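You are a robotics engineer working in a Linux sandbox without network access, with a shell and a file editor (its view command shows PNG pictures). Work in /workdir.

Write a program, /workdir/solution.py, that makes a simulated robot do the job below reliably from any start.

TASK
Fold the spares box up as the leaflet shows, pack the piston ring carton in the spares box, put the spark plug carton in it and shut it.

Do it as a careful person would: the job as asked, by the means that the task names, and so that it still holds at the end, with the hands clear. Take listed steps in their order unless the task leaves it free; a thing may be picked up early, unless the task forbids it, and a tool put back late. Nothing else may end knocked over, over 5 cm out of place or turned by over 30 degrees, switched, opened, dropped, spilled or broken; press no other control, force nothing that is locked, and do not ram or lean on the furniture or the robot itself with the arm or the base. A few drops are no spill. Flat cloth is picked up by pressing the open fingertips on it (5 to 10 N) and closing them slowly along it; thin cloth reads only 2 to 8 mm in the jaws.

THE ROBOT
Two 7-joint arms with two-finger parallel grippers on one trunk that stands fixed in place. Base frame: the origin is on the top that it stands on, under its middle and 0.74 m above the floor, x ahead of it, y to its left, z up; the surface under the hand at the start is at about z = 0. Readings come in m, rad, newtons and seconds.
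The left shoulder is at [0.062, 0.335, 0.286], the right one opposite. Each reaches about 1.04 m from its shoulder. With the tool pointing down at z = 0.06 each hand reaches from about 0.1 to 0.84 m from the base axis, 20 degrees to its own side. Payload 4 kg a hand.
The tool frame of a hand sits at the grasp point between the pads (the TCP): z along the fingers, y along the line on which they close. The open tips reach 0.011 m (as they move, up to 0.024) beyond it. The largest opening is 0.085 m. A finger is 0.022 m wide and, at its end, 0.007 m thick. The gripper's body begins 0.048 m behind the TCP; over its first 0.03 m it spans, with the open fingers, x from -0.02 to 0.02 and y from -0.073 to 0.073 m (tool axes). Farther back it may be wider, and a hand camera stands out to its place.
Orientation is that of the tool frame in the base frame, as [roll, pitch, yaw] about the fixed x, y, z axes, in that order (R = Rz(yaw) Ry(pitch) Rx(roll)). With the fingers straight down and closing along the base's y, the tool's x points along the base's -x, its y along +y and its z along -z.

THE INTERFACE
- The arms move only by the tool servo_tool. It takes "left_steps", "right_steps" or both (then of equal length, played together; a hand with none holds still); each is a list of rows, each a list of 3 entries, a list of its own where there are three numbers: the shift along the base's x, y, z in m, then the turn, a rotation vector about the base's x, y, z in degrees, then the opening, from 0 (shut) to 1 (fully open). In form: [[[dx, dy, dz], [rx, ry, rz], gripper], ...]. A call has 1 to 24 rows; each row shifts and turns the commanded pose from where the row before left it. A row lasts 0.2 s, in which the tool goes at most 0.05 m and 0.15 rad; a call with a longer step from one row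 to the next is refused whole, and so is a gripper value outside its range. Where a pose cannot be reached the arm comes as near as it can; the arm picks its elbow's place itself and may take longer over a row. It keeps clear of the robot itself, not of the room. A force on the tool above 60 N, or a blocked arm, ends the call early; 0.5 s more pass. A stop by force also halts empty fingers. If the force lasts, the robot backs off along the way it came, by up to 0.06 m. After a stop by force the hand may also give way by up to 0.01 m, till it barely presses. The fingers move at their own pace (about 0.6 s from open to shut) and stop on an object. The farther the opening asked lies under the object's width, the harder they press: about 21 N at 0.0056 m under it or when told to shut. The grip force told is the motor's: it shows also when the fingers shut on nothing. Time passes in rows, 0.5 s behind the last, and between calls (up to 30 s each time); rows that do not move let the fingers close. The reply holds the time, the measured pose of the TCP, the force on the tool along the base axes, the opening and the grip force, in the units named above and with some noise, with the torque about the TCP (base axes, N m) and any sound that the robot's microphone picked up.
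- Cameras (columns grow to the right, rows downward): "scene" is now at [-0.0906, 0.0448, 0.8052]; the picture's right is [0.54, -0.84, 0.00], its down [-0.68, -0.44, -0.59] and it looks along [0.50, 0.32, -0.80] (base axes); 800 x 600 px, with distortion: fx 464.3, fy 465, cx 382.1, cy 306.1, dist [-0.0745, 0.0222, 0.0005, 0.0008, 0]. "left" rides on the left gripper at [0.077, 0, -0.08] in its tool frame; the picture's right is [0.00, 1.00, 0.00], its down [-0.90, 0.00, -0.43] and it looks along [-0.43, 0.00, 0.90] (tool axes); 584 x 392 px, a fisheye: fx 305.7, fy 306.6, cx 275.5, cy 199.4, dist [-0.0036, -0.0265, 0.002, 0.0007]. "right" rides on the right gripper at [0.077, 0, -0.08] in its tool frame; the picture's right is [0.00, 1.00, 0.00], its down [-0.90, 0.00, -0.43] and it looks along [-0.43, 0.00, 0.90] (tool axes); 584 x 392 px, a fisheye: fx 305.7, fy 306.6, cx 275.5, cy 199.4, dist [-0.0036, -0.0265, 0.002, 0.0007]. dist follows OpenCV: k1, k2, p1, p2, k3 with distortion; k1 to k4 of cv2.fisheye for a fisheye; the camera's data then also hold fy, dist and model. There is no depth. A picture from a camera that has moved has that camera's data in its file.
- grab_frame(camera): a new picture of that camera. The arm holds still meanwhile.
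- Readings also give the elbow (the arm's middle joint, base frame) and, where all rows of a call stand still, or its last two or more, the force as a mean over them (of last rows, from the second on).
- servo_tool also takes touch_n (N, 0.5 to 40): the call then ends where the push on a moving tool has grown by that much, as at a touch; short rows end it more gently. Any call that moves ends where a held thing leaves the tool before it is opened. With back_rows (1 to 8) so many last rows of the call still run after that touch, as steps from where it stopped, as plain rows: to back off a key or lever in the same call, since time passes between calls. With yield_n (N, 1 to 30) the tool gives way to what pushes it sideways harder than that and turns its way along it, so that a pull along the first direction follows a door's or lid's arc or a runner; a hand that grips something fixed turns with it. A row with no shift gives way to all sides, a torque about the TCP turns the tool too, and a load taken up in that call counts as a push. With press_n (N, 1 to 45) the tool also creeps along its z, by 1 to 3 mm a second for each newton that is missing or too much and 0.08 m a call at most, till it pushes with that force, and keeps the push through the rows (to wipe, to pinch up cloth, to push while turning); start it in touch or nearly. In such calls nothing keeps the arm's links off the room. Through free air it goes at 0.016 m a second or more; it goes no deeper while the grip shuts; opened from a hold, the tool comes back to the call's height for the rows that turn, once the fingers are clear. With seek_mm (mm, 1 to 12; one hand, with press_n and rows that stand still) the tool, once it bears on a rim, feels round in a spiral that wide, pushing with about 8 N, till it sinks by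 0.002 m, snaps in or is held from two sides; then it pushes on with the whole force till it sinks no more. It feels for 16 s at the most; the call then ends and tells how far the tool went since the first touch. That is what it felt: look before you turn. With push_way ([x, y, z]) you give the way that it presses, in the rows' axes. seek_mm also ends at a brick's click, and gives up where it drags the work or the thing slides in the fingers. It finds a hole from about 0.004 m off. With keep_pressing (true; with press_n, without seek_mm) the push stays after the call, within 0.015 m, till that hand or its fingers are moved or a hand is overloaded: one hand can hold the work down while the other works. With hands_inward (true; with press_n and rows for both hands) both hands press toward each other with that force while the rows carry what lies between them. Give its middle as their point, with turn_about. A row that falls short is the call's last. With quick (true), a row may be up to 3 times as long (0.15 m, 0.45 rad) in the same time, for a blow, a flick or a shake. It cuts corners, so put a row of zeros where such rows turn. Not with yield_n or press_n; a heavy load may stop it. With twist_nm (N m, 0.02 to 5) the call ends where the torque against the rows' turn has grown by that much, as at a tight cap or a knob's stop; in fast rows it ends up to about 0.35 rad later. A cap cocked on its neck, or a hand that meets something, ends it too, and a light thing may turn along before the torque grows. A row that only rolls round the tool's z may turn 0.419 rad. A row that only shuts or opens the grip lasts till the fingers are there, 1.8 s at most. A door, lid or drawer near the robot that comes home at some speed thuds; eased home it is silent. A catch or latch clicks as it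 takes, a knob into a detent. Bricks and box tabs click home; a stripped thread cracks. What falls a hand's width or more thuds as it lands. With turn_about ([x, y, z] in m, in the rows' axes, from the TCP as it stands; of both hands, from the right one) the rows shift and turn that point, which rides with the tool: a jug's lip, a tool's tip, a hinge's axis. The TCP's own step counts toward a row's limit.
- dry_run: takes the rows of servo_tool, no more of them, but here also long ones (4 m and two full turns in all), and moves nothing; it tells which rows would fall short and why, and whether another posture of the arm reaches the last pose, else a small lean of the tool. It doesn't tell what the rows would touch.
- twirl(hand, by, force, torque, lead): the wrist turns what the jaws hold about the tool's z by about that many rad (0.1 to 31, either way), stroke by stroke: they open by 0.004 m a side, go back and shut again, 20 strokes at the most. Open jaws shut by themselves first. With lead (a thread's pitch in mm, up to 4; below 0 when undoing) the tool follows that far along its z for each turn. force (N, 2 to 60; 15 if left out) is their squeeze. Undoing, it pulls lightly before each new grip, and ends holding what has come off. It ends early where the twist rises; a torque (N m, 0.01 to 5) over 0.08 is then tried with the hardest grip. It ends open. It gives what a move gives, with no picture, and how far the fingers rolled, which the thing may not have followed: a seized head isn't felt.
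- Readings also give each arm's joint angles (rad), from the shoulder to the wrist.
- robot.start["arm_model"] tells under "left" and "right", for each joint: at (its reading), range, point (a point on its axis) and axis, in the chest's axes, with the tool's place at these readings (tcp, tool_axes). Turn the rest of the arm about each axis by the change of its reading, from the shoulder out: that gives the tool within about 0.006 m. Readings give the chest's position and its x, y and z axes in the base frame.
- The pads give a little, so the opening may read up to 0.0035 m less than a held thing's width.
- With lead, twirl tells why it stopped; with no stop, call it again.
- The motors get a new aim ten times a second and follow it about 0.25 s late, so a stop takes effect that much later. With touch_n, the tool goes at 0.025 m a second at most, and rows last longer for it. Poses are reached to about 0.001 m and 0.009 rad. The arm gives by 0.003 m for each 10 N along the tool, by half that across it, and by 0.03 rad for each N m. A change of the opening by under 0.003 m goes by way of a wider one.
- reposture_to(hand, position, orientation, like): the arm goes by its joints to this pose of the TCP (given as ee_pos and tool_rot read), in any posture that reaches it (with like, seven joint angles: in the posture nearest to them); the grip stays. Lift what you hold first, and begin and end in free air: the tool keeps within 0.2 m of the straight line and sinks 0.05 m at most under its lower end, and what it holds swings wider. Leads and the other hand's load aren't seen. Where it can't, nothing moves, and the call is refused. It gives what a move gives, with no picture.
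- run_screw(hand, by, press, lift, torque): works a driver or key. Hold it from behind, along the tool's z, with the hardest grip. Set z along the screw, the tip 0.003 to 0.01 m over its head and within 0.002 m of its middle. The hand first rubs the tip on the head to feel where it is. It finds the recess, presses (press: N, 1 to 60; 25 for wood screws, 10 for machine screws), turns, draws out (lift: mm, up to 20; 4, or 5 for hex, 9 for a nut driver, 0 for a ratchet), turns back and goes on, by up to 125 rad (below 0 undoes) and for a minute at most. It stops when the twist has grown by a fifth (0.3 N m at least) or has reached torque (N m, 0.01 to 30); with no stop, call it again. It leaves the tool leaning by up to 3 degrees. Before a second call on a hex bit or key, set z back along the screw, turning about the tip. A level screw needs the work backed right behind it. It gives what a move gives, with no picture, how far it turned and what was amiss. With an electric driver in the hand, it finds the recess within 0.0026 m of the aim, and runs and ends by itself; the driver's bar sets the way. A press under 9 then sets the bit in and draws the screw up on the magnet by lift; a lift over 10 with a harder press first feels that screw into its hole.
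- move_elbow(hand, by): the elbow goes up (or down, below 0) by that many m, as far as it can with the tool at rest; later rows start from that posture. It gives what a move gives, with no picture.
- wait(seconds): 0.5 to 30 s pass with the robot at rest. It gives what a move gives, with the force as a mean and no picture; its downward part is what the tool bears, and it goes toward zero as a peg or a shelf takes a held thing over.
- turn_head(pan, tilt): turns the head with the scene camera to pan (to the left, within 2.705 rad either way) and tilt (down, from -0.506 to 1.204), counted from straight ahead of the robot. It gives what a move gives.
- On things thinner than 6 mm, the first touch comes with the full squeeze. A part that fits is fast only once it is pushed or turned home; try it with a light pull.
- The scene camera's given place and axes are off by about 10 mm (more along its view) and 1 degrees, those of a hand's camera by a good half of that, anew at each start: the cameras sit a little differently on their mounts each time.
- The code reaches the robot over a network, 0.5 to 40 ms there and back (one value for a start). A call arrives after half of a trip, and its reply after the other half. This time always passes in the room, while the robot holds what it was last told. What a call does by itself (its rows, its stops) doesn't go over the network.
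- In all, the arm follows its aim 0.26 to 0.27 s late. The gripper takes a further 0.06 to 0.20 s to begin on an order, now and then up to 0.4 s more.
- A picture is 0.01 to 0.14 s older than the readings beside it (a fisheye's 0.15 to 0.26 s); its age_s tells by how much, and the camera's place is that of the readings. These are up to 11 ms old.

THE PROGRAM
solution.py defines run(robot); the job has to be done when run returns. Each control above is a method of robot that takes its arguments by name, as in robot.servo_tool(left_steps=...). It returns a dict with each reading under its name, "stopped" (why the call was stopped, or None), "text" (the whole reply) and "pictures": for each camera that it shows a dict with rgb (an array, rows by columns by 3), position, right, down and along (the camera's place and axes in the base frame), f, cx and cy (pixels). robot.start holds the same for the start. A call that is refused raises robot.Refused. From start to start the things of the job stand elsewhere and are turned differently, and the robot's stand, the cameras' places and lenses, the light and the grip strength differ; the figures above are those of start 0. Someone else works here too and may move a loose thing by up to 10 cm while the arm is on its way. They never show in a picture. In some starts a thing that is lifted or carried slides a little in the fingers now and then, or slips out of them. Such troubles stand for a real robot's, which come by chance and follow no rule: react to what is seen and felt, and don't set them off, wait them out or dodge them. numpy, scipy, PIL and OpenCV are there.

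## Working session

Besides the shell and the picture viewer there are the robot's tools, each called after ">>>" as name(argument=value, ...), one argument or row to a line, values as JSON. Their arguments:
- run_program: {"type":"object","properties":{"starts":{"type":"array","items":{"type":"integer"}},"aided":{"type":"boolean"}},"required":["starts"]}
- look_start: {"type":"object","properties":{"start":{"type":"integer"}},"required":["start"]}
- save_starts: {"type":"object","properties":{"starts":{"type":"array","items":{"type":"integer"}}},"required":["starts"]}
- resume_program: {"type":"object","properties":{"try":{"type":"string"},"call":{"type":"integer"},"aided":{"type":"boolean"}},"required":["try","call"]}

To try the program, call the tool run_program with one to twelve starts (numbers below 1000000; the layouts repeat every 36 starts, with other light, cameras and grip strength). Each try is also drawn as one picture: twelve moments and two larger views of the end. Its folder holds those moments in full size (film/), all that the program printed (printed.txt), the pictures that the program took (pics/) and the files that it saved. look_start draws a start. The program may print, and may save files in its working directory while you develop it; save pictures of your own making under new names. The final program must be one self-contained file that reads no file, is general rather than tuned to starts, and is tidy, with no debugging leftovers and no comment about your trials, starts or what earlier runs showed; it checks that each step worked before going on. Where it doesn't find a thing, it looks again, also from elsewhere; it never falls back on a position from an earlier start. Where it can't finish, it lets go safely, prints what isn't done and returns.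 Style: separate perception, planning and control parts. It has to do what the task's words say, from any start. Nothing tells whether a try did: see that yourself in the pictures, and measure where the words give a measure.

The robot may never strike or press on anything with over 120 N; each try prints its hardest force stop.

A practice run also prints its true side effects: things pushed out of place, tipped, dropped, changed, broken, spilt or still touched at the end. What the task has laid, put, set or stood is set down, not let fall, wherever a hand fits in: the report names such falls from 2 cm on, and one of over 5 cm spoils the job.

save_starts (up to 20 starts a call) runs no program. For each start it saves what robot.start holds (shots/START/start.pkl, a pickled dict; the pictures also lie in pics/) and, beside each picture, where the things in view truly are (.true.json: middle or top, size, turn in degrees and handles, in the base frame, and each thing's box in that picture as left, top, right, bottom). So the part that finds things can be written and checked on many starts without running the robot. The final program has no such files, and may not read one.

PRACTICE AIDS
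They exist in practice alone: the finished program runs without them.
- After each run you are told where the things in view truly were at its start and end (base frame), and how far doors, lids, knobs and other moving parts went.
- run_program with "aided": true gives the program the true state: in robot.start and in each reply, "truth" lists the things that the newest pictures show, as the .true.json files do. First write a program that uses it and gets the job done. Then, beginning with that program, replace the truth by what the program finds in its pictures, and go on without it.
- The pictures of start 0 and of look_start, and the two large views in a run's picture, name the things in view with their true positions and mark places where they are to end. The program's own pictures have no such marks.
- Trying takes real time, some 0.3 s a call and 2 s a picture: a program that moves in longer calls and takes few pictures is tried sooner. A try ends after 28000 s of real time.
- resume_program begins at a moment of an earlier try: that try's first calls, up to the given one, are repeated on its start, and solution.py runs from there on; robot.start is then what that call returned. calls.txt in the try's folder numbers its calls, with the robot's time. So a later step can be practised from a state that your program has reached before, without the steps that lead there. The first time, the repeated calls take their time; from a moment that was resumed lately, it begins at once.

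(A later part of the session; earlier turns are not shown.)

```bash
cd /workdir && cat src/c_perc.py
```

```text
# ============================================================================= perception

Edges = namedtuple("Edges", "panel spot outward cut")
Sighting = namedtuple("Sighting", "place floor strength")

MOUNT_DOUBT = vec(0.012, 0.012, 0.012, 0.006, 0.006, 0.010)     # of a camera's given turn and place


def sample_edges():
    """Evenly spaced spots on the panels' outlines, and whether the card is cut or creased there."""
    rows = []
    for index, panel in enumerate(PANELS.values()):
        for a, b in zip(panel.outline, np.roll(panel.outline, -1, axis=0)):
            count = int(norm(b - a) / 0.01 + 0.3)
            outward = vec(b[1] - a[1], a[0] - b[0], 0) / norm(b - a)
            for k in range(count):
                spot = vec(*a + (b - a) * (k + 0.5) / count, CARD / 2)
                beyond = tuple((spot + 0.0005 * outward)[:2])
                joined = any(cv2.pointPolygonTest(other.outline.astype(np.float32), beyond, False) > 0
                             for other in PANELS.values())
                rows.append((index, spot, outward, not joined))
    return Edges(*map(np.array, zip(*rows)))


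def half_planes(outline):
    hull = cv2.convexHull(outline.astype(np.float32))[:, 0].astype(float)
    normals = unit(np.roll(hull, -1, axis=0) - hull)[:, ::-1] * (1, -1)
    return normals, (normals * hull).sum(axis=1)


EDGES = sample_edges()
PANEL_BOUNDS = [half_planes(panel.outline) for panel in PANELS.values()]


def hand_spheres(pose, carries_camera):
    """Spheres (centre and radius) that cover a hand, as far as it can get in a camera's way."""
    half = pose.opening / 2
    spheres = [(0, side * y, z, radius) for side in (1, -1) for y, z, radius in (
        (half + 0.003, 0.014, 0.015), (half + 0.006, -0.004, 0.018), (0.8 * half + 0.016, -0.025, 0.022),
        (0.5 * half + 0.036, -0.045, 0.022), (0.055, -0.065, 0.024), (0.015, -0.06, 0.034))]
    if not carries_camera:
        spheres += [(0.07, 0, -0.09, 0.04)] + [(0, 0, -z, 0.055) for z in np.arange(0.1, 0.34, 0.04)]
    spheres = np.array(spheres)
    return np.column_stack([pose.p + spheres[:, :3] @ pose.R.T, spheres[:, 3]])


def card_tint(rgb):
    return rgb[..., 1] - 0.85 * rgb[..., 2]


class View:
    """A picture, with the means to find the points of the room in it."""

    def __init__(self, picture, mount, spheres):
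        self.picture = picture
        self.rgb = cv2.GaussianBlur(picture["rgb"].astype(np.float32), (0, 0), 0.7)
        self.axes = np.array([picture[name] for name in ("right", "down", "along")], float)
        self.mount = mount
        self.spheres = spheres

    @property
    def eye(self):
        return self.picture["position"] - self.mount[3:] @ self.axes

    def pixels(self, points):
        lens, k = self.picture, self.picture["dist"]
        seen = (points - self.eye) @ self.axes.T
        x, y, z = np.moveaxis(seen + np.cross(self.mount[:3], seen), -1, 0)
        if lens["model"] == "fisheye":
            radius = np.hypot(x, y) + 1e-9
            t = np.minimum(np.arctan2(radius, z), 1.4)
            scale = t * np.polyval([*k[::-1], 1], t * t) / radius
            x, y = x * scale, y * scale
        else:
            a, b = np.clip([x, y] / np.maximum(z, 1e-3), -1.5, 1.5)
            r2 = a * a + b * b
            scale = 1 + r2 * (k[0] + r2 * (k[1] + r2 * k[4])) + 2 * (k[2] * b + k[3] * a)
            x, y = a * scale + k[3] * r2, b * scale + k[2] * r2
        return np.stack([lens["f"] * x + lens["cx"], lens["fy"] * y + lens["cy"]], axis=-1)

    def shows(self, points):
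        """Whether these points lie within the picture and behind no hand."""
        pixels, rays = self.pixels(points), points - self.eye
        length = np.linalg.norm(rays, axis=-1)
        shown = ((pixels > 3) & (pixels < vec(*self.rgb.shape[1::-1]) - 4)).all(axis=-1)
        shown &= rays @ self.axes[2] > 0.55 * length
        for *centre, radius in self.spheres:
            along = np.clip(rays @ (centre - self.eye) / length, 0, length)
            shown &= norm(centre - self.eye) ** 2 - along ** 2 > radius ** 2
        return shown

    def plan(self, middle, reach, cell, height):
        """The picture redrawn from straight above, and where that drawing is to be trusted."""
        steps = np.arange(-round(reach / cell), round(reach / cell) + 1) * cell
        x, y = np.meshgrid(middle[0] + steps, middle[1] + steps)
        points = np.dstack([x, y, np.full_like(x, height)])
        blur = cell * self.picture["f"] / self.eye[2] / 3
        rgb = cv2.remap(cv2.GaussianBlur(self.rgb, (0, 0), blur), self.pixels(points).astype(np.float32),
                        None, cv2.INTER_LINEAR)
        return rgb, self.shows(points)


# ----------------------------------------------------------------------------- coarse search

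def stand_out(image, known, cells):
    """How much each known cell differs from its surroundings."""
    weight = known.astype(np.float32)
    around = cv2.GaussianBlur(image * weight, (0, 0), cells) / (cv2.GaussianBlur(weight, (0, 0), cells) + 1e-6)
    return (image - around) * weight


def best_match(view, contrast, middle, cell, height, shapes, rim):
    """Slide each of `shapes` (a place with its polygons) over a plan; give the best place and its score."""
    best = -np.inf, None
    for place, polygons in shapes:
        shadows = [(view.eye + (p - view.eye) * ((view.eye[2] - height) / np.maximum(view.eye[2] - p[:, 2:], 0.1))
                    - place.origin)[:, :2] / cell for p in polygons]
        half = min(int(np.abs(np.vstack(shadows)).max() + 2.5 * rim / cell), len(contrast) // 2)
        mask = np.zeros((2 * half + 1,) * 2, np.float32)
        for shadow in shadows:
            cv2.fillPoly(mask, [np.round((shadow + half) * 16).astype(np.int32)], 1, shift=4)
        stencil = cv2.GaussianBlur(mask, (0, 0), 0.8) - cv2.GaussianBlur(mask, (0, 0), rim / cell)
        scores = cv2.filter2D(contrast, -1, stencil / np.abs(stencil).sum(), borderType=cv2.BORDER_CONSTANT)
        _, score, _, spot = cv2.minMaxLoc(scores)
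        if score > best[0]:
            best = score, Frame(middle[:2] + (vec(*spot) - len(contrast) // 2) * cell, place.yaw)
    return best


def search_box(view, box, reach, turns):
    """The place, within `reach` of where `box` is thought to be, at which its outline fits best."""
    cell, middle = 0.004, box.frame.origin
    rgb, known = view.plan(middle, reach + 0.3, cell, CARD)
    contrast = np.clip(stand_out(np.log(np.maximum(card_tint(rgb), 0) + 15), known, 3), -0.2, 0.2)
    turned_boxes = [box.changed(box.frame.moved(turn=turn)) for turn in turns]
    score, place = best_match(view, contrast, middle, cell, CARD,
                              [(b.frame, b.polygons()) for b in turned_boxes], 0.012)
    return box.changed(place), score


def search_carton(view, carton, middle, reach):
    """Where the carton's colour best fills its silhouette, and how well (about 0.5 at best)."""
    def silhouette(place):
        corners = footprint(place, *carton.size[:2])
        corners = np.vstack([corners, corners + UP * carton.size[2]])
        return place, [corners[cv2.convexHull(view.pixels(corners).astype(np.float32), returnPoints=False)[:, 0]]]

    height, place = 0.7 * carton.size[2], Frame(middle, 90)
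    for cell, turns in ((0.003, np.arange(-90, 90, 7.5)), (0.002, np.arange(-90, 90, 5)), (0.0012, range(-6, 7, 2))):
        rgb, known = view.plan(place.origin, reach, cell, height)
        colour = np.clip(rgb @ np.float32(carton.tint) / (rgb.mean(axis=2) + 60), 0, 0.6)
        score, place = best_match(view, stand_out(colour, known, 0.02 / cell) / 0.6, place.origin, cell, height,
                                  [silhouette(place.moved(turn=turn)) for turn in turns], 0.008)
        reach = 0.08
    return place, score


# ----------------------------------------------------------------------------- fitting the box

class Outline:
    """The edges of a box that a view ought to show.

    Most show as a fall from the card's colour to the table's, or to the dark of a cut face.  On
    raised panels the cuts across the flutes show as a rippled band instead.
    """

    def __init__(self, view, box):
        self.view = view
        R, t = self._placements(box)
        turns, shifts = R[EDGES.panel], t[EDGES.panel]
        faces, outward = turns[:, :, 2], np.einsum("nij,nj->ni", turns, EDGES.outward)
        rays = np.einsum("nij,nj->ni", turns, EDGES.spot) + shifts - view.eye
        pixel = np.linalg.norm(rays, axis=1) / view.picture["f"]
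        cut_width = EDGES.cut * -dot(unit(rays), outward) * CARD / pixel
        rippled = (cut_width > 1.8) & (np.abs(EDGES.outward[:, 1]) > 0.8) & (np.abs(faces[:, 2]) < 0.7)
        to_face = -np.sign(dot(faces, rays)) * ~rippled
        spots = EDGES.spot + CARD / 2 * np.where(EDGES.cut[:, None], to_face[:, None] * UP, EDGES.outward)
        points = np.einsum("nij,nj->ni", turns, spots) + shifts

        rays, along = points - view.eye, np.cross(faces, outward)
        across = unit(np.cross(rays, along))
        across *= (np.sign(dot(across, outward)) * pixel)[:, None]
        inside, owner = self._first_hits(R, t, rays - 2.5 * across)
        outside, _ = self._first_hits(R, t, rays + 3 * across)
        slack = 0.003 / np.linalg.norm(rays, axis=1)
        falls = np.isfinite(inside) & (np.isinf(outside) | (cut_width > 1.3) & (outside > 1 + slack))
        keep = (np.where(rippled, outside > 1 - slack, falls) & ((owner == EDGES.panel) | (inside > 1 - slack))
                & view.shows(points + 3 * across) & view.shows(points - 3 * across))

        self.panel, self.spots, self.rippled, points = EDGES.panel[keep], spots[keep], rippled[keep], points[keep]
        self.pixels = view.pixels(points)
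        self.stride = view.pixels(points + 0.0012 * along[keep]) - self.pixels
        self.normals = unit(self.stride[:, ::-1] * (1, -1))
        self.normals *= np.sign(dot(self.normals, view.pixels(points + across[keep]) - self.pixels))[:, None]

    @staticmethod
    def _placements(box):
        return map(np.array, zip(*box.placements().values()))

    def _first_hits(self, R, t, rays):
        """At what multiple of its length each ray first meets the card, and on which panel."""
        depths = np.full((len(PANELS), len(rays)), np.inf)
        for index, (normals, limits) in enumerate(PANEL_BOUNDS):
            eye, ways = (self.view.eye - t[index]) @ R[index], rays @ R[index]
            depth = (np.clip(eye[2], 0, CARD) - eye[2]) / (ways[:, 2] + 1e-12)
            hit = (depth > 0) & ((eye[:2] + depth[:, None] * ways[:, :2]) @ normals.T < limits + 0.0004).all(axis=1)
            depths[index, hit] = depth[hit]
        return depths.min(axis=0), depths.argmin(axis=0)

    def find(self, reach):
        """How many pixels off each spot its edge lies, and how clear it is (0 to 1)."""
        if not len(self.pixels):
            return np.zeros(0), np.zeros(0)
        offsets = np.arange(-reach - 2, reach + 2.1, 0.5)
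        middle = self.pixels[:, None] + offsets[:, None] * self.normals[:, None]
        lines = np.array([cv2.remap(self.view.rgb, (middle + k * self.stride[:, None]).astype(np.float32),
                                    None, cv2.INTER_LINEAR) for k in range(-4, 5)])
        tint, green = card_tint(lines).mean(axis=0), lines[:, :, 2:-2, 1]
        ripple = np.abs(green[:-4] - 2 * green[2:-2] + green[4:]).mean(axis=0)
        signal = np.where(self.rippled[:, None], ripple, tint[:, :-4] - tint[:, 4:])
        full = np.where(self.rippled[:, None], 0.25 * green.mean(axis=0) + 2, 0.2 * tint[:, :-4] + 2)
        before, top, after = signal[:, :-2], signal[:, 1:-1], signal[:, 2:]
        clear = np.clip(top / np.maximum(full[:, 1:-1], 2), 0, 1) * ((top >= before) & (top > after))
        offsets = offsets[3:-3] + np.clip(0.25 * (before - after) / np.minimum(before - 2 * top + after, -1e-6), -1, 1)
        best = np.arange(len(top)), (clear * np.abs(top) ** 0.5 * np.exp(-0.5 * (offsets / reach) ** 2)).argmax(axis=1)
        return offsets[best], clear[best]

    def drift(self, box):
        """How far the spots move across their edges when the box, or the view's mount, is changed."""
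        R, t = self._placements(box)
        points = np.einsum("nij,nj->ni", R[self.panel], self.spots) + t[self.panel]
        return dot(self.view.pixels(points) - self.pixels, self.normals)

    def backing(self, reach=1.5):
        """For each spot, from 0 to 1, how well the picture bears it out."""
        offsets, clear = self.find(reach)
        return clear * (np.abs(offsets) <= reach)


def fit_box(views, box, loose=(), calibrate=False, reaches=(10, 6, 3, 2)):
    """Adjust the box's place and folds, and on request the camera's mount, to the edges in view."""
    names = [name for name in PANELS if name in loose or abs(box.angles[name]) > 3]
    doubt = np.r_[0.01, 0.01, 3, [12 if name in loose else 3 for name in names], MOUNT_DOUBT[:6 * calibrate]]
    start, given, change = box, views[0].mount, np.zeros(len(doubt))

    def apply(change):
        amounts = change * doubt
        for view in views if calibrate else ():
            view.mount = given + amounts[-6:]
        return start.changed(start.frame.moved(*amounts[:3]),
                             {name: start.angles[name] + by for name, by in zip(names, amounts[3:])})

    def drift(outlines, change):
        changed = apply(change)
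        return np.concatenate([outline.drift(changed) for outline in outlines])

    for reach in reaches:
        outlines = [Outline(view, box) for view in views]
        offsets, clear = map(np.concatenate, zip(*(outline.find(reach) for outline in outlines)))
        slopes = np.column_stack([drift(outlines, change + 0.01 * way) / 0.01 for way in np.eye(len(doubt))])
        step = np.zeros(len(doubt))
        for spread in np.geomspace(reach, max(0.6, reach / 6), 8):
            weighted = slopes.T * clear / (1 + ((offsets - slopes @ step) / spread) ** 2) ** 2
            step = np.linalg.solve(weighted @ slopes + np.eye(len(doubt)), weighted @ offsets - change)
        change += step
        box = apply(change)
    return box


def agreement(views, box, panels=PANELS):
    """The share of these panels' edges that the views bear out, and how many spots that rests on."""
    wanted = [index for index, name in enumerate(PANELS) if name in panels]
    outlines = [Outline(view, box) for view in views]
    backing = np.concatenate([outline.backing()[np.isin(outline.panel, wanted)] for outline in outlines])
    return backing.sum() / max(len(backing), 1), len(backing)


class Eyes:
    def __init__(self, robot):
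        self.robot = robot
```

```bash
cd /workdir && cat src/d_control.py src/e_plan.py
```

```text
# ============================================================================= control

Pose = namedtuple("Pose", "p R opening")        # of a TCP in the base frame; the opening in metres

FULL_OPENING = 0.085
FINGER_WIDTH, FINGER_END = 0.022, 0.007
TOOL_DOWN = np.diag([-1.0, 1.0, -1.0])
SHOULDERS = {LEFT: vec(0.062, 0.335, 0.286), RIGHT: vec(0.062, -0.335, 0.286)}
UPPER_ARM, FOREARM, WRIST_TO_TCP = 0.421, 0.314, 0.31


def tip_reach(opening):
    """How far the fingertips stand out beyond the TCP."""
    return float(np.interp(opening / FULL_OPENING, (0.25, 0.5, 0.75, 0.9, 1),
                           (0.0239, 0.022, 0.018, 0.0142, 0.0108)))


def attitude(camera, toward=0, lean=0):
    """Fingers down, the camera's side at azimuth `camera`, the hand leaning toward an azimuth."""
    return rot_z(toward) @ rot_y(lean) @ rot_z(camera + 180 - toward) @ TOOL_DOWN


def tip_pose(frame, point, R, opening=0.0):
    """The middle between the fingertips at `point`; point and attitude are given in `frame`."""
    R = frame.R @ R
    return Pose(frame.world(point) - R[:, 2] * tip_reach(opening), R, opening)


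def tip_corners(R, across=(-FINGER_END, FINGER_END)):
    return np.array([R @ (x, y, 0) for x in (-FINGER_WIDTH / 2, FINGER_WIDTH / 2) for y in across])


def leading(corners, way):
    """The corner, or the middle of the edge, that comes first along `way`."""
    ahead = corners @ way
    weights = np.exp((ahead - ahead.max()) / 0.0015)
    point = weights @ corners / weights.sum()
    return point + way * (ahead.max() - point @ way)


def touch_pose(frame, point, R, way):
    """Shut fingers that meet `point` with whatever corner comes first along `way`."""
    return tip_pose(frame, np.asarray(point) - leading(tip_corners(R), way), R)


def wrist_of(pose):
    return pose.p - WRIST_TO_TCP * pose.R[:, 2]


def wrist_distance(hand, pose):
    return norm(wrist_of(pose) - SHOULDERS[hand])


def upper_arm_rise(hand, pose):
    """The slope of the upper arm when the elbow stands as high as it can."""
    reach = wrist_of(pose) - SHOULDERS[hand]
    spread = (UPPER_ARM ** 2 + reach @ reach - FOREARM ** 2) / (2 * UPPER_ARM * norm(reach))
    return float(np.degrees(np.arcsin(reach[2] / norm(reach)) + np.arccos(min(spread, 1))))


def blend(start, end, share):
    turn = Rotation.from_matrix(end.R @ start.R.T).as_rotvec()
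    return Pose(start.p + (end.p - start.p) * share,
                Rotation.from_rotvec(turn * share).as_matrix() @ start.R,
                start.opening + (end.opening - start.opening) * share)


class Arms:
    """Moves the hands along paths of poses and keeps what they last felt and heard."""

    def __init__(self, robot):
        self.robot = robot
        self.reading = robot.start
        self.clicks = 0
        self.aim = {hand: self.measured(hand) for hand in SHOULDERS}

    def measured(self, hand):
        return Pose(np.array(self.reading[f"{hand}_ee_pos"], float),
                    Rotation.from_euler("xyz", self.reading[f"{hand}_tool_rot"]).as_matrix(),
                    min(FULL_OPENING, max(0.0, self.reading[f"{hand}_width"])))

    def tip(self, hand):
        pose = self.measured(hand)
        return pose.p + pose.R[:, 2] * tip_reach(pose.opening)

    def force(self, hand):
        return np.array(self.reading.get(f"{hand}_mean force", self.reading[f"{hand}_force"]), float)

    def wait(self, seconds):
        self._take(self.robot.wait(seconds=seconds))

    def raise_elbow(self, hand):
        self._take(self.robot.move_elbow(hand=hand, by=0.2))

    def _take(self, reading):
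        self.reading = reading
        for heard in re.findall(r"heard:(.*)", reading["text"]):
            self.clicks += heard.count("click")

    def _rows(self, hand, path, step):
        rows, last = [], self.aim[hand]
        for pose in path:
            turn = Rotation.from_matrix(pose.R @ last.R.T).magnitude()
            count = max(1, int(np.ceil(max(norm(pose.p - last.p) / step, turn / 0.13) - 1e-6)))
            rows += [blend(last, pose, (k + 1) / count) for k in range(count)]
            last = pose
        return rows

    def move(self, hand, path, step=0.04, rest=0, touch=None):
        """Follow `path` at `step` a row, then keep still for `rest` rows.

        With `touch` (N) the move ends at a contact, and tells whether there was one.
        """
        rows = self._rows(hand, path, step) + [path[-1]] * rest
        while rows:
            part, steps, last = rows[:24], [], self.aim[hand]
            for pose in part:
                turn = Rotation.from_matrix(pose.R @ last.R.T).as_rotvec(degrees=True)
                steps.append([(pose.p - last.p).tolist(), turn.tolist(),
                              float(np.clip(pose.opening / FULL_OPENING, 0, 1))])
                last = pose
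            options = {"touch_n": touch} if touch else {}
            self._take(self.robot.servo_tool(**{f"{hand}_steps": steps}, **options))
            text, here = self.reading["text"], self.measured(hand)
            if not self.reading["stopped"] and "short by" not in text:
                self.aim[hand], rows = last, rows[24:]
                continue
            row = re.search(r"stopped in row (\d+)", text)
            done = min(int(row.group(1)), len(part)) if row else len(part)
            self.aim[hand] = here._replace(opening=part[done - 1].opening)
            if "left the tool" in text:
                rows = rows[done:]
            elif touch and "now lies on the row" in text:
                return True
            else:
                raise Setback(f"the {hand} hand was stopped or fell short")
        return False

    def shift(self, hand, by, **options):
        return self.move(hand, [self.aim[hand]._replace(p=self.aim[hand].p + by)], **options)

    def set_opening(self, hand, opening, rest=3):
        self.move(hand, [self.aim[hand]._replace(opening=opening)], rest=rest)

    def _swing(self, hand, start, end):
        """Poses from `start` to `end` that never turn the camera's side through the shoulder."""
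        def split(pose, near):
            axis = np.cross(-UP, pose.R[:, 2])
            lean = axis / (norm(axis) + 1e-12) * np.arctan2(norm(axis), -pose.R[2, 2])
            camera = azimuth_of((Rotation.from_rotvec(-lean).as_matrix() @ pose.R)[:, 0])
            free = azimuth_of(wrist_of(pose) - SHOULDERS[hand]) + near
            return lean, free + wrap(camera - free)

        twist = np.degrees(self.reading[f"{hand}_joint angles"][6])
        lean0, camera0 = split(start, -twist if hand == LEFT else twist)
        lean1, camera1 = split(end, 0)
        count = int(max(norm(end.p - start.p) / 0.035, abs(camera1 - camera0) / 30)) + 1
        return [blend(start, end, k)._replace(
            R=Rotation.from_rotvec(lean0 + (lean1 - lean0) * k).as_matrix()
            @ attitude(camera0 + (camera1 - camera0) * k)) for k in np.linspace(0, 1, count + 1)]

    def fly(self, hand, pose, clearance):
        """Through free air: up, across with the tips above `clearance(place)`, and down to `pose`."""
        def raised(q):
            tip = q.p + q.R[:, 2] * tip_reach(q.opening)
            return q._replace(p=q.p + UP * max(0, clearance(tip) - tip[2]))

        across = self._swing(hand, raised(self.aim[hand]), raised(pose))
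        self.move(hand, [raised(q) for q in across] + [pose], rest=2)
        # Each stop in free air tells something of the arm's steady offset from its aim.
        self.aim[hand] = pose._replace(p=pose.p + 0.4 * (self.measured(hand).p - pose.p))

    def press(self, hand, newtons):
        """From just above the flat card, bear straight down on it."""
        lowest = self.tip(hand)[2] + tip_corners(self.aim[hand].R)[:, 2].min()
        self.shift(hand, UP * (CARD - newtons / 4500 - lowest), step=0.005, rest=2)
        for _ in range(5):
            missing = UP * newtons - self.force(hand)
            if abs(missing[2]) < 3.5 and norm(missing[:2]) < 3.5:
                return
            self.shift(hand, -missing / (3000, 3000, 2200), step=0.005, rest=2)
        if self.force(hand)[2] < 0.6 * newtons:
            raise Setback("the box could not be held down")


# ============================================================================= planning

# The box is folded where both arms reach every edge of it with an upright hand; for the lid it is
# drawn further along, away from the left shoulder.
TRAY_PLACE = Frame(rot_z(-45) @ (0.12, 0.525, 0), -45)
LID_PLACE = TRAY_PLACE.moved(0.09)
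EASY_REACH = 0.70                               # from shoulder to wrist
EASY_RISE = 72                                  # of the upper arm; a steeper one swings round
HIGH_WAY = 0.32                                 # clear of all that stands on the table
FRONT_LINE = -0.018                             # v at which the right hand works on the front wall
FINGER_ROOM = 0.008                             # between a carton and each open pad

Fold = namedtuple("Fold", "panel crease outward length overfold seconds sink")

# Card keeps a little over half of a fold, and more when the fold is held: hence the overfolds.
FAR_SIDE = Fold("far side", (0, SIDE), 90, WALL, 147, 8, 0.004)
NEAR_SIDE = Fold("near side", (0, -SIDE), -90, WALL, 147, 8, 0.004)
FAR_WING = Fold("far wing", (-0.2, LID_SIDE), 90, WING, 155, 8, 0)
NEAR_WING = Fold("near wing", (-0.2, -LID_SIDE), -90, WING, 157, 8, 0)
# The flap is creased less, so that it springs against the front wall and keeps the lid shut.
LID_FLAP = Fold("flap", (-0.2557, 0), 180, FLAP, 108, 1, 0)


def clearance_over(box):
    """How high the fingertips have to pass, as a function of the place."""
    rim = box.rim_points()

    def clearance(place):
        beyond = np.maximum(np.linalg.norm(rim[:, :2] - place[:2], axis=1) - 0.07, 0)
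        return max(0.05, (rim[:, 2] + 0.018 - beyond).max())

    return clearance


def viewpoint(hand, target, distance, camera):
    """A pose whose tool points at `target`, leaning no more than the arm's ease asks."""
    toward = azimuth_of(SHOULDERS[hand] - target)
    attitudes = [attitude(camera, toward, lean) for lean in sorted(range(-36, 41, 2), key=abs)]
    poses = [Pose(target - R[:, 2] * distance, R, 0.0) for R in attitudes]
    return min(poses, key=lambda pose: max(0, wrist_distance(hand, pose) + 0.02 - EASY_REACH)
               + max(0, upper_arm_rise(hand, pose) - EASY_RISE) / 100)


def holding_attitude(frame, spot, left_elbow):
    """For the right hand: lean away from the far edge, within reach and clear of the left arm."""
    upper_arm = np.linspace(SHOULDERS[LEFT], left_elbow, 20)

    def strain(R):
        pose = tip_pose(frame, (*spot, 0.02), R)
        room = np.linalg.norm(upper_arm - wrist_of(pose), axis=1).min()
        return max(0, wrist_distance(RIGHT, pose) - EASY_REACH) + max(0, 0.18 - room)

    return min((attitude(90, toward, lean) for lean in range(21, 42, 2) for toward in (-80, -95, -65, -50, -40, -30)
                if lean * np.sin(np.radians(-toward)) > 20), key=strain)


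def front_point(wall, bend, along=INNER_WALL):
    """A point of the inner wall, with the front wall raised by `wall` and the inner wall bent on."""
    way = heading(0)
    return (vec(FRONT, FRONT_LINE, CARD / 2) + WALL * slope(way, wall)
            + WALL_TOP * slope(way, wall + bend / 2) + along * slope(way, wall + bend))


def lid_point(wall, lid, along, outside=CARD / 2):
    """A point of the lid's middle line, with the back wall and the lid folded by these angles."""
    way = heading(180)
    return (vec(BACK, 0, CARD / 2) + WALL * slope(way, wall) + along * slope(way, wall + lid)
            + outside * slope(way, wall + lid - 90))


def gap_between(a, b):
    """The room between two convex outlines on the table; below zero where they overlap."""
    a, b = np.asarray(a)[:, :2], np.asarray(b)[:, :2]
    edges = np.vstack([np.roll(a, 1, axis=0) - a, np.roll(b, 1, axis=0) - b])
    normals = edges[:, ::-1] * (1, -1) / np.linalg.norm(edges, axis=1, keepdims=True)
    on_a, on_b = a @ normals.T, b @ normals.T
    return float(np.maximum(on_a.min(0) - on_b.max(0), on_b.min(0) - on_a.max(0)).max())


def working_room(box):
    """The part of the table that the blank and the fingers round it will sweep over."""
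    fingers = [(0.222, FRONT_LINE - 0.015, 0), (0.222, FRONT_LINE + 0.015, 0), (0.13, 0.16, 0), (0.13, -0.16, 0)]
    points = np.vstack([box.rim_points(), Box(TRAY_PLACE).rim_points(), TRAY_PLACE.world(fingers)])
    return cv2.convexHull(points[:, :2].astype(np.float32))[:, 0].astype(float)


def grip_outline(carton, place):
    return footprint(place, 0.03, carton.size[1] + 2 * (FINGER_ROOM + 0.014))


def carton_grip(carton, place, floor, opening):
    """The left hand upright over a carton that lies on `floor`, closing across its width."""
    outward = azimuth_of(place.origin - SHOULDERS[LEFT])
    R = attitude(outward + wrap(place.yaw - outward, 180))
    tips = floor + carton.size[2] - 0.013
    return Pose(place.origin + UP * (tips + tip_reach(carton.size[1])), R, opening)


def parking_places(carton, room, others):
    """Places beside the working room where the left hand can leave a carton and fetch it again."""
    for u in np.arange(0.22, 0.43, 0.01):
        for v in np.arange(-0.12, 0.081, 0.01):
            for turn in (0, 45, 90, 135):
                place = TRAY_PLACE.moved(u, v, turn)
                body, grip = footprint(place, *carton.size[:2]), grip_outline(carton, place)
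                if (gap_between(body, room) > 0.015
                        and wrist_distance(LEFT, carton_grip(carton, place, 0, 0)) < EASY_REACH + 0.015
                        and all(min(gap_between(body, other_body), gap_between(grip, other_body),
                                    gap_between(body, other_grip)) > 0.012
                                for other_body, other_grip in others)):
                    yield place


def lies_inside(carton, place, box):
    """In the box, and clear of where the wings and the flap come down."""
    u, v, _ = box.frame.local(footprint(place, *carton.size[:2])).T
    return u.min() > BACK and u.max() < 0.054 and np.abs(v).max() < 0.077
```

```bash
cd /workdir && cat src/f_skills.py
```

```text
# ============================================================================= the hands' work

class Folder:
    """The folding moves.  Each one works on the box as it was last seen."""

    def __init__(self, arms, watch):
        self.arms = arms
        self.watch = watch

    @property
    def frame(self):
        return self.watch.box.frame

    def fly(self, hand, point, R, opening=0.0):
        self.watch.fly(hand, tip_pose(self.frame, point, R, opening))

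    def hold_down(self, hand, spot, R, newtons):
        self.fly(hand, (*spot, 0.02 - tip_corners(R)[:, 2].min()), R)
        self.arms.press(hand, newtons)

    def meet_edge(self, hand, edge, outward, R, newtons):
        """Slide a fingertip over the table till it bears on a cut edge.

        Returns the pose for a given place of its leading corner, where that corner is now, and
        how far the arm gives under the load.
        """
        arms, frame = self.arms, self.frame
        corners = tip_corners(R)
        corner = corners[corners @ outward < (corners @ outward).min() + 0.001].mean(axis=0)

        def pose(point):
            return tip_pose(frame, point - corner, R)

        def felt():
            return frame.local(arms.tip(hand)) + corner

        edge, way = vec(edge[0], edge[1], 0), frame.R @ outward
        arms.move(hand, [pose(edge + outward * 0.006 + UP * 0.006)], step=0.02)
        arms.move(hand, [pose(edge + outward * 0.006 - UP * 0.0007)], step=0.004, rest=2)
        if felt()[2] < -0.0002:                 # beyond the table's edge: slide in just over it
            arms.shift(hand, UP * (0.0003 - felt()[2]), rest=2)
            arms.shift(hand, -way * 0.007, step=0.003, rest=1)
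            arms.shift(hand, -way * 0.004 - UP * 0.001, step=0.003, rest=2)
        else:
            arms.shift(hand, -way * 0.011 - UP * max(0, felt()[2]), step=0.003, rest=2)
        for _ in range(3):
            load = arms.force(hand) @ way
            if load > 0.85 * newtons:
                break
            arms.shift(hand, -way * min(0.005, (newtons - load) / 1600), step=0.003, rest=2)
        if arms.force(hand) @ way < 0.6 * newtons:
            raise Setback("the finger did not meet the card's edge")
        return pose, felt(), (arms.measured(hand).p - arms.aim[hand].p) @ way

    def start_crease(self, hand, fold, R):
        """Lift a flat panel by its edge, far enough that a fingertip gets under it afterwards."""
        outward, length = heading(fold.outward), fold.length
        pose, edge, give = self.meet_edge(hand, vec(*fold.crease, 0) + outward * length, outward, R, 11)
        crease = (edge - outward * length) * (1, 1, 0)
        self.arms.move(hand, [pose(crease + outward * ((length - give) * np.cos(a) - 0.002 * np.sin(a))
                                   + UP * (length - give / 2) * np.sin(a))
                              for a in np.radians((3, 6, 9, 12, 15, 20, 25, 30, 35, 40))], rest=1)
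        self.arms.move(hand, [pose(crease + outward * (length * out + 0.008) + UP * up)
                              for out, up in ((0.77, 0.62 * length), (1, 0.4 * length), (1, 0.003))], step=0.02)

    def fold_panel(self, hand, fold, camera, lean_back=0):
        """Raise a panel, press it over, hold it there and let it spring back."""
        arms, outward, length = self.arms, heading(fold.outward), fold.length
        crease = vec(*fold.crease, CARD / 2)
        if self.watch.box.angles[fold.panel] < 12:
            self.start_crease(hand, fold, attitude(camera))

        def behind(angle):
            if angle <= 65:
                point = (crease + length * slope(outward, angle) - outward * 0.004
                         - UP * np.interp(angle, (10, 60), (0.007, 0.009)))
                return touch_pose(self.frame, point, attitude(camera), -outward)
            R = attitude(camera, fold.outward, np.interp(angle, (60, 130), (0, lean_back)))
            inward = slope(outward, angle + 90)
            point = crease + (length - 0.009) * slope(outward, angle) - inward * CARD / 2
            return touch_pose(self.frame, point, R, inward)

        start = touch_pose(self.frame, crease + outward * (length + 0.006) + UP * 0.002, attitude(camera), -outward)
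        angles = [10, 15, 22, 30, 40, 50, 60, 75, *np.linspace(90, fold.overfold, 7)]
        arms.move(hand, [start] + [behind(angle) for angle in angles], rest=1)
        if fold.sink:
            arms.shift(hand, -UP * fold.sink, step=0.002)
        arms.wait(fold.seconds)
        arms.move(hand, [behind(angle) for angle in np.linspace(fold.overfold, 0.45 * fold.overfold, 6)])

    def fold_far(self, fold):
        u = fold.crease[0]
        self.fly(LEFT, (u, fold.crease[1] + fold.length + 0.018, 0.06), attitude(90))
        self.hold_down(RIGHT, (u, -0.03), holding_attitude(self.frame, (u, -0.03), self.arms.reading["left_elbow"]), 25)
        self.watch.confirm(LEFT)
        self.fold_panel(LEFT, fold, 90)

    def fold_near(self, fold):
        u = fold.crease[0]
        self.hold_down(LEFT, (u, -fold.crease[1] - 0.047), attitude(90, 90, 12), 30)
        self.fly(RIGHT, (u, fold.crease[1] - fold.length - 0.018, 0.06), attitude(90))
        self.watch.confirm(RIGHT)
        self.fold_panel(RIGHT, fold, 90, lean_back=25)

    def fold_flap(self):
        self.fly(LEFT, (-0.315, 0, 0.06), attitude(180))
        self.hold_down(RIGHT, (-0.16, 0), attitude(0, -30, 18), 28)
        self.watch.confirm(LEFT)
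        self.fold_panel(LEFT, LID_FLAP, 180)

    def draw_by_far_side(self, place):
        """Take the upright far side between the left fingers and slide the blank to `place`."""
        R = attitude(180)
        self.fly(LEFT, (0, SIDE, 0.075), R, 0.034)
        self.arms.move(LEFT, [tip_pose(self.frame, (0, SIDE, 0.022), R, 0.034)], step=0.02)
        start = tip_pose(self.frame, (0, SIDE, 0.022), R)
        self.arms.move(LEFT, [start], rest=4)
        if self.arms.measured(LEFT).opening < 0.001:
            raise Setback("the fingers shut beside the wall")
        end = tip_pose(place, (0, SIDE, 0.022), R)
        self.watch.expect(frame=place)
        self.arms.move(LEFT, [blend(start, end, k) for k in np.linspace(0, 1, 20)[1:]], step=0.01, rest=2)
        self.arms.move(LEFT, [tip_pose(place, (0, SIDE, z), R, 0.034) for z in (0.022, 0.022, 0.022, 0.075)])

    def fold_ear(self, hand, side, end, camera, pitch=0):
        """Sweep an ear inward, then pinch it against its side so that it stays square."""
        def jaws(u, inner, outer, height=0.014, lean=2):
            point = vec(0, side * SIDE, CARD / 2) + rot_x(-2 * side) @ (end * u, -side * (inner + outer) / 2, height)
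            return tip_pose(self.frame, point, rot_x(-side * lean) @ attitude(camera, 0, pitch), abs(inner - outer))

        arms = self.arms
        self.watch.fly(hand, jaws(0.118, -0.05, -0.05, 0.07, 18))
        arms.move(hand, [jaws(0.118, -0.042, -0.042, 0.011, 18)], step=0.02)
        arms.move(hand, [jaws(0.118, 0.007, 0.007, 0.008, 18), jaws(0.116, 0.022, 0.022, 0.008, 18),
                         jaws(0.105, 0.028, 0.028, 0.010, 12)], step=0.01, rest=1)
        arms.move(hand, [jaws(0.105, 0.027, -0.012)], rest=3)
        arms.move(hand, [jaws(0.085, 0.030, -0.010), jaws(0.06, 0.032, -0.006), jaws(0.036, 0.028, -0.002)],
                  step=0.01, rest=1)
        arms.move(hand, [jaws(0.036, 0.028 - 0.015 * k, -0.002 + 0.001 * k) for k in (0.25, 0.5, 0.75, 1)], rest=3)
        arms.move(hand, [jaws(0.036, 0.026, -0.002, height) for height in (0.014, 0.014, 0.07)], step=0.015, rest=1)

    def fold_near_ears(self, ends):
        self.hold_down(LEFT, (0, 0.043), attitude(90, 90, 18), 20)
        for end in ends:
            self.fold_ear(RIGHT, -1, end, 0, pitch=8 if end < 0 else 0)

    def fold_far_ears(self, ends):
        self.fly(LEFT, (0, 0.15, 0.09), attitude(180, 90, 18))
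        self.hold_down(RIGHT, (0, -0.01), attitude(0, -85, 10), 12)
        for end in ends:
            self.fold_ear(LEFT, 1, end, 180)
        self.fly(LEFT, (0, 0.17, 0.09), attitude(150))

    def curl_front(self):
        """Lift the front strip by its end, twice, so that both its creases begin to give."""
        R, outward, edge = attitude(0), heading(0), front_point(0, 0)
        for newtons, walls, lag, sink in ((10, (1.5, 3, 4.5, 6, 8, 10, 12, 14, 16), 0.004, 0.0005),
                                          (8, (2, 4, 6, 8, 10, 12, 14, 17, 20, 23, 26, 29, 32, 35), 0.003, 0.005)):
            pose, met, give = self.meet_edge(RIGHT, edge, outward, R, newtons)
            self.arms.move(RIGHT, [pose(met + front_point(wall, min(2 * wall, 30 + wall)) - edge
                                        - vec(np.interp(wall, (7, 25), (give, lag)), 0, min(sink, wall / 1000)))
                                   for wall in walls], rest=1)
            half = 0.6 * walls[-1]
            self.arms.move(RIGHT, [pose(front_point(half, 2 * half) + (0.012, 0, 0.0005 - sink)),
                                   pose(vec(0.193, FRONT_LINE, 0.001 * walls[-1] - 0.005))], step=0.01)

    def front_jaws(self, point, opening, pitch=0, frame=None):
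        """The right hand astride the front wall, with the pad of its inner finger at `point`."""
        R = rot_y(pitch) @ attitude(90, -90, 8)
        return tip_pose(frame or self.frame, np.asarray(point) + R[:, 1] * opening / 2, R, opening)

    def roll_front(self):
        """Raise the front wall, roll the inner wall over the ears and pinch it home."""
        arms, v = self.arms, FRONT_LINE
        self.hold_down(LEFT, (-0.04, v), attitude(170, 170, 12), 22)
        self.fly(RIGHT, (0.2, v, 0.05), attitude(0))
        self.watch.confirm(RIGHT)
        if self.watch.box.angles["front wall"] < 10:
            self.curl_front()

        def behind(wall, bend, opening, pitch):
            point = front_point(wall, bend, 0.036) + CARD / 2 * slope(heading(0), wall + bend - 90)
            if wall + bend < 90:
                point[0] = front_point(wall, bend)[0]
            return self.front_jaws(point + rot_y(pitch) @ (FINGER_END, 0, 0) - (0.002, 0, 0), opening, pitch)

        # The jaws stay shut while they push sideways, as a single fingertip would curl under.
        arms.move(RIGHT, [self.front_jaws((0.202, v, 0.02), 0), self.front_jaws((0.175, v, 0.026), 0)], step=0.02)
        arms.move(RIGHT, [behind(*stage) for stage in (
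            (20, 40, 0, 0), (30, 55, 0, 0), (40, 62, 0, 0), (55, 70, 0, 5), (70, 72, 0, 10),
            (80, 78, 0, 10), (88, 88, 0, 10))], step=0.008, rest=2)
        arms.move(RIGHT, [behind(88, 88, opening, 10) for opening in np.linspace(0.004, 0.048, 12)], rest=2)
        arms.move(RIGHT, [self.front_jaws((u, v, z), opening, pitch) for u, z, opening, pitch in (
            (0.036, 0.045, 0.04, 8), (0.036, 0.035, 0.038, 5), (0.036, 0.025, 0.038, 3),
            (0.037, 0.015, 0.038, 0), (0.038, 0.008, 0.037, 0))], step=0.008, rest=1)
        for u, z, opening in ((0.046, 0.008, 0.028), (0.056, 0.008, 0.018), (0.068, 0.008, 0), (0.068, 0.003, 0)):
            arms.move(RIGHT, [self.front_jaws((u, v, z), opening)], step=0.008, rest=4)
        arms.move(RIGHT, [self.front_jaws((0.053, v, 0.006), 0.03)], rest=3)
        arms.shift(RIGHT, UP * 0.068)
        self.click_tabs()

    def click_tabs(self):
        """Press on the top of the front wall, which sends its tabs into the slots."""
        self.watch.fly(RIGHT, self.front_jaws((0.066, FRONT_LINE, RIM + 0.02), 0))
        self.arms.move(RIGHT, [self.front_jaws((0.066, FRONT_LINE, RIM + 0.008), 0)], rest=2)
        self.arms.move(RIGHT, [self.front_jaws((0.066, FRONT_LINE, RIM - 0.006), 0)], step=0.003, rest=2)
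        self.arms.shift(RIGHT, UP * 0.03)

    def draw_by_front(self, place):
        """Take the front wall between the right fingers and slide the tray to `place`."""
        self.watch.left_aside()
        self.watch.fly(RIGHT, self.front_jaws((0.053, FRONT_LINE, 0.075), 0.03))
        self.arms.move(RIGHT, [self.front_jaws((0.053, FRONT_LINE, 0.02), 0.03)], step=0.02)
        start = self.front_jaws((0.068, FRONT_LINE, 0.02), 0)
        self.arms.move(RIGHT, [start], rest=4)
        if self.arms.measured(RIGHT).opening < 0.003:
            raise Setback("the fingers shut beside the front wall")
        end = self.front_jaws((0.068, FRONT_LINE, 0.02), 0, frame=place)
        self.watch.expect(frame=place)
        self.arms.move(RIGHT, [blend(start, end, k) for k in np.linspace(0, 1, 10)[1:]], step=0.012, rest=2)
        self.arms.move(RIGHT, [self.front_jaws((0.053, FRONT_LINE, 0.02), 0.03, frame=place)], rest=3)
        self.arms.shift(RIGHT, UP * 0.06)

    def swing_back_wall(self):
        """Break the back wall's crease by swinging the lid up by its far wing."""
        crease, level = vec(BACK, 0, CARD / 2), rot_y(-20) @ attitude(180)

        def on_wing(angle, opening=0.0, clear=0.0):
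            point = vec(-0.196, LID_SIDE, 0.017) - level[:, 2] * clear
            return tip_pose(self.frame, crease + rot_y(angle) @ (point - crease), rot_y(angle) @ level, opening)

        arms = self.arms
        self.watch.fly(LEFT, on_wing(0, 0.034, 0.05))
        self.hold_down(RIGHT, (0.03, -0.015), attitude(0, -10, 25), 20)
        self.watch.confirm(LEFT)
        arms.move(LEFT, [on_wing(0, 0.034)], step=0.02)
        arms.move(LEFT, [on_wing(0)], rest=4)
        if arms.measured(LEFT).opening < 0.001:
            raise Setback("the fingers shut beside the wing")
        arms.move(LEFT, [on_wing(angle) for angle in (2, 5, *range(10, 56, 5), 55, 55, 48, 41, 34, 27)])
        arms.set_opening(LEFT, 0.026)
        arms.move(LEFT, [on_wing(27, 0.026, 0.05)])

    def raise_lid(self):
        """Stand the back wall up from behind and crease the lid forward on it."""
        R = attitude(180, 172, 35)

        def behind(wall, lid):
            """Wedge the finger under the lid's end, then bring it down toward the back wall."""
            if wall + lid < 55:
                point = lid_point(wall, lid, LID) + 0.02 * slope(heading(0), -55)
            else:
                point = lid_point(wall, lid, np.interp(wall + lid, (55, 75), (LID - 0.02, 0.075)))
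            return touch_pose(self.frame, (point[0], 0, max(point[2], 0.021)), R, heading(0))

        arms, start = self.arms, touch_pose(self.frame, (-0.28, 0, 0.021), R, heading(0))
        if self.watch.box.angles["back wall"] < 10:
            self.swing_back_wall()
            self.watch.expect(angles={"back wall": 17})
            self.watch.fly(LEFT, start)
        else:
            self.watch.fly(LEFT, start)
            self.hold_down(RIGHT, (0.03, -0.015), attitude(0, -10, 25), 20)
        arms.move(LEFT, [behind(wall, 0) for wall in range(10, 91, 5)]
                  + [behind(90, lid) for lid in (5, 10, 15, 20, 24)], step=0.02)
        arms.wait(8)
        arms.move(LEFT, [behind(wall, 10) for wall in (90, 80, 70, 60, 50, 42, 35)], step=0.03)
        arms.shift(LEFT, self.frame.R @ (-0.04, 0, 0))

    def shut_lid(self):
        """The left jaws bring the lid over and back the box; the right finger tucks the flap in."""
        arms, frame = self.arms, self.frame
        astride, on_rim, tucking, back = attitude(90, 172, 33), attitude(0, -10, 25), attitude(0, -55, 9), heading(180)

        def on_lid(wall, lid, along=0.12, opening=0.0):
            finger = tip_corners(astride, (opening / 2, opening / 2 + FINGER_END))
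            corner = leading(finger, slope(back, wall + lid + 90))
            return tip_pose(frame, lid_point(wall, lid, along) - corner, astride, opening)

        def on_flap(angle):
            u, _, z = lid_point(90, 65, LID, 0) + FLAP * slope(back, 155 + angle)
            return touch_pose(frame, (u + 0.0005, 0, max(RIM + 0.0025, z - 0.011)), tucking, back)

        def lower(drop):
            arms.move(LEFT, [ajar._replace(p=ajar.p - UP * drop)], step=0.004, rest=2)
            if norm(arms.force(LEFT)) > 15:
                raise Setback("the lid is blocked")

        self.watch.fly(LEFT, on_lid(25, 10))
        self.watch.fly(RIGHT, touch_pose(frame, (0.061, -0.012, 0.07), on_rim, back))
        arms.move(RIGHT, [touch_pose(frame, (0.061, -0.012, RIM - 0.0025), on_rim, back)], step=0.005, rest=2)
        if arms.force(RIGHT)[2] < 3:
            raise Setback("the finger did not find the front wall")
        arms.move(LEFT, [on_lid(*angles) for angles in ((40, 10), (55, 15), (70, 15), (85, 15))], step=0.02)
        arms.move(LEFT, [on_lid(90, *stage) for stage in (
            (20, 0.118, 0), (30, 0.11, 0.02), (40, 0.095, 0.05), (47, 0.08, FULL_OPENING))], step=0.01, rest=2)
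        arms.move(RIGHT, [touch_pose(frame, (0.075, -0.012, 0.06), on_rim, back),
                          touch_pose(frame, (0.11, 0, 0.07), tucking, back)])
        arms.move(LEFT, [on_lid(90, lid, 0.076, FULL_OPENING) for lid in (53, 59, 65)], step=0.01, rest=1)
        ajar = arms.aim[LEFT]
        arms.move(RIGHT, [on_flap(angle) for angle in (50, 60, 70, 80, 90, 97, 103)], step=0.005, rest=2)
        lower(0.008)
        lower(0.016)
        arms.move(RIGHT, [touch_pose(frame, point, tucking, back) for point in ((0.09, 0, 0.062), (0.13, 0, 0.1))],
                  step=0.015)
        lower(0.032)
        arms.wait(8)
        arms.shift(LEFT, frame.R @ (-0.003, 0, 0.01), step=0.003)
        arms.shift(LEFT, frame.R @ (-0.03, 0, 0.06), step=0.02)


class Carrier:
    """Picks cartons up and sets them down with the left hand."""

    def __init__(self, arms, watch):
        self.arms = arms
        self.watch = watch

    def holds(self, carton):
        return abs(self.arms.measured(LEFT).opening - carton.size[1]) < 0.007

    def pick(self, carton):
        opening = carton.size[1] + 2 * FINGER_ROOM
        for _ in range(3):
            place, floor = self.watch.cartons[carton.name]
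            above = carton_grip(carton, place, floor + 0.07, FULL_OPENING)
            self.watch.fly(LEFT, above)
            if self.watch.confirm_carton(carton):
                break
        else:
            raise Setback(f"the {carton.name} is not where it was seen")
        place, floor = self.watch.cartons[carton.name]
        self.arms.move(LEFT, [carton_grip(carton, place, floor + 0.06, opening)], rest=2)
        self.arms.move(LEFT, [carton_grip(carton, place, floor, opening)], step=0.012, rest=1)
        self.arms.set_opening(LEFT, carton.size[1] - 0.012)
        if not self.holds(carton):
            raise Setback(f"the fingers missed the {carton.name}")

    def put(self, carton, place, floor, clear):
        """Carry the carton with its underside `clear` of the table and set it down on `floor`."""
        arms, squeeze = self.arms, self.arms.aim[LEFT].opening
        above = carton_grip(carton, place, clear, squeeze)
        arms.fly(LEFT, above, lambda place: above.p[2] - tip_reach(squeeze))
        if not self.holds(carton):
            raise Setback(f"the {carton.name} slipped out of the fingers")
        if not arms.move(LEFT, [carton_grip(carton, place, floor - 0.006, squeeze)], step=0.005, touch=4):
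            raise Setback(f"the {carton.name} found no rest")
        arms.set_opening(LEFT, carton.size[1] + 0.008)
        arms.shift(LEFT, UP * 0.065, step=0.02)
```

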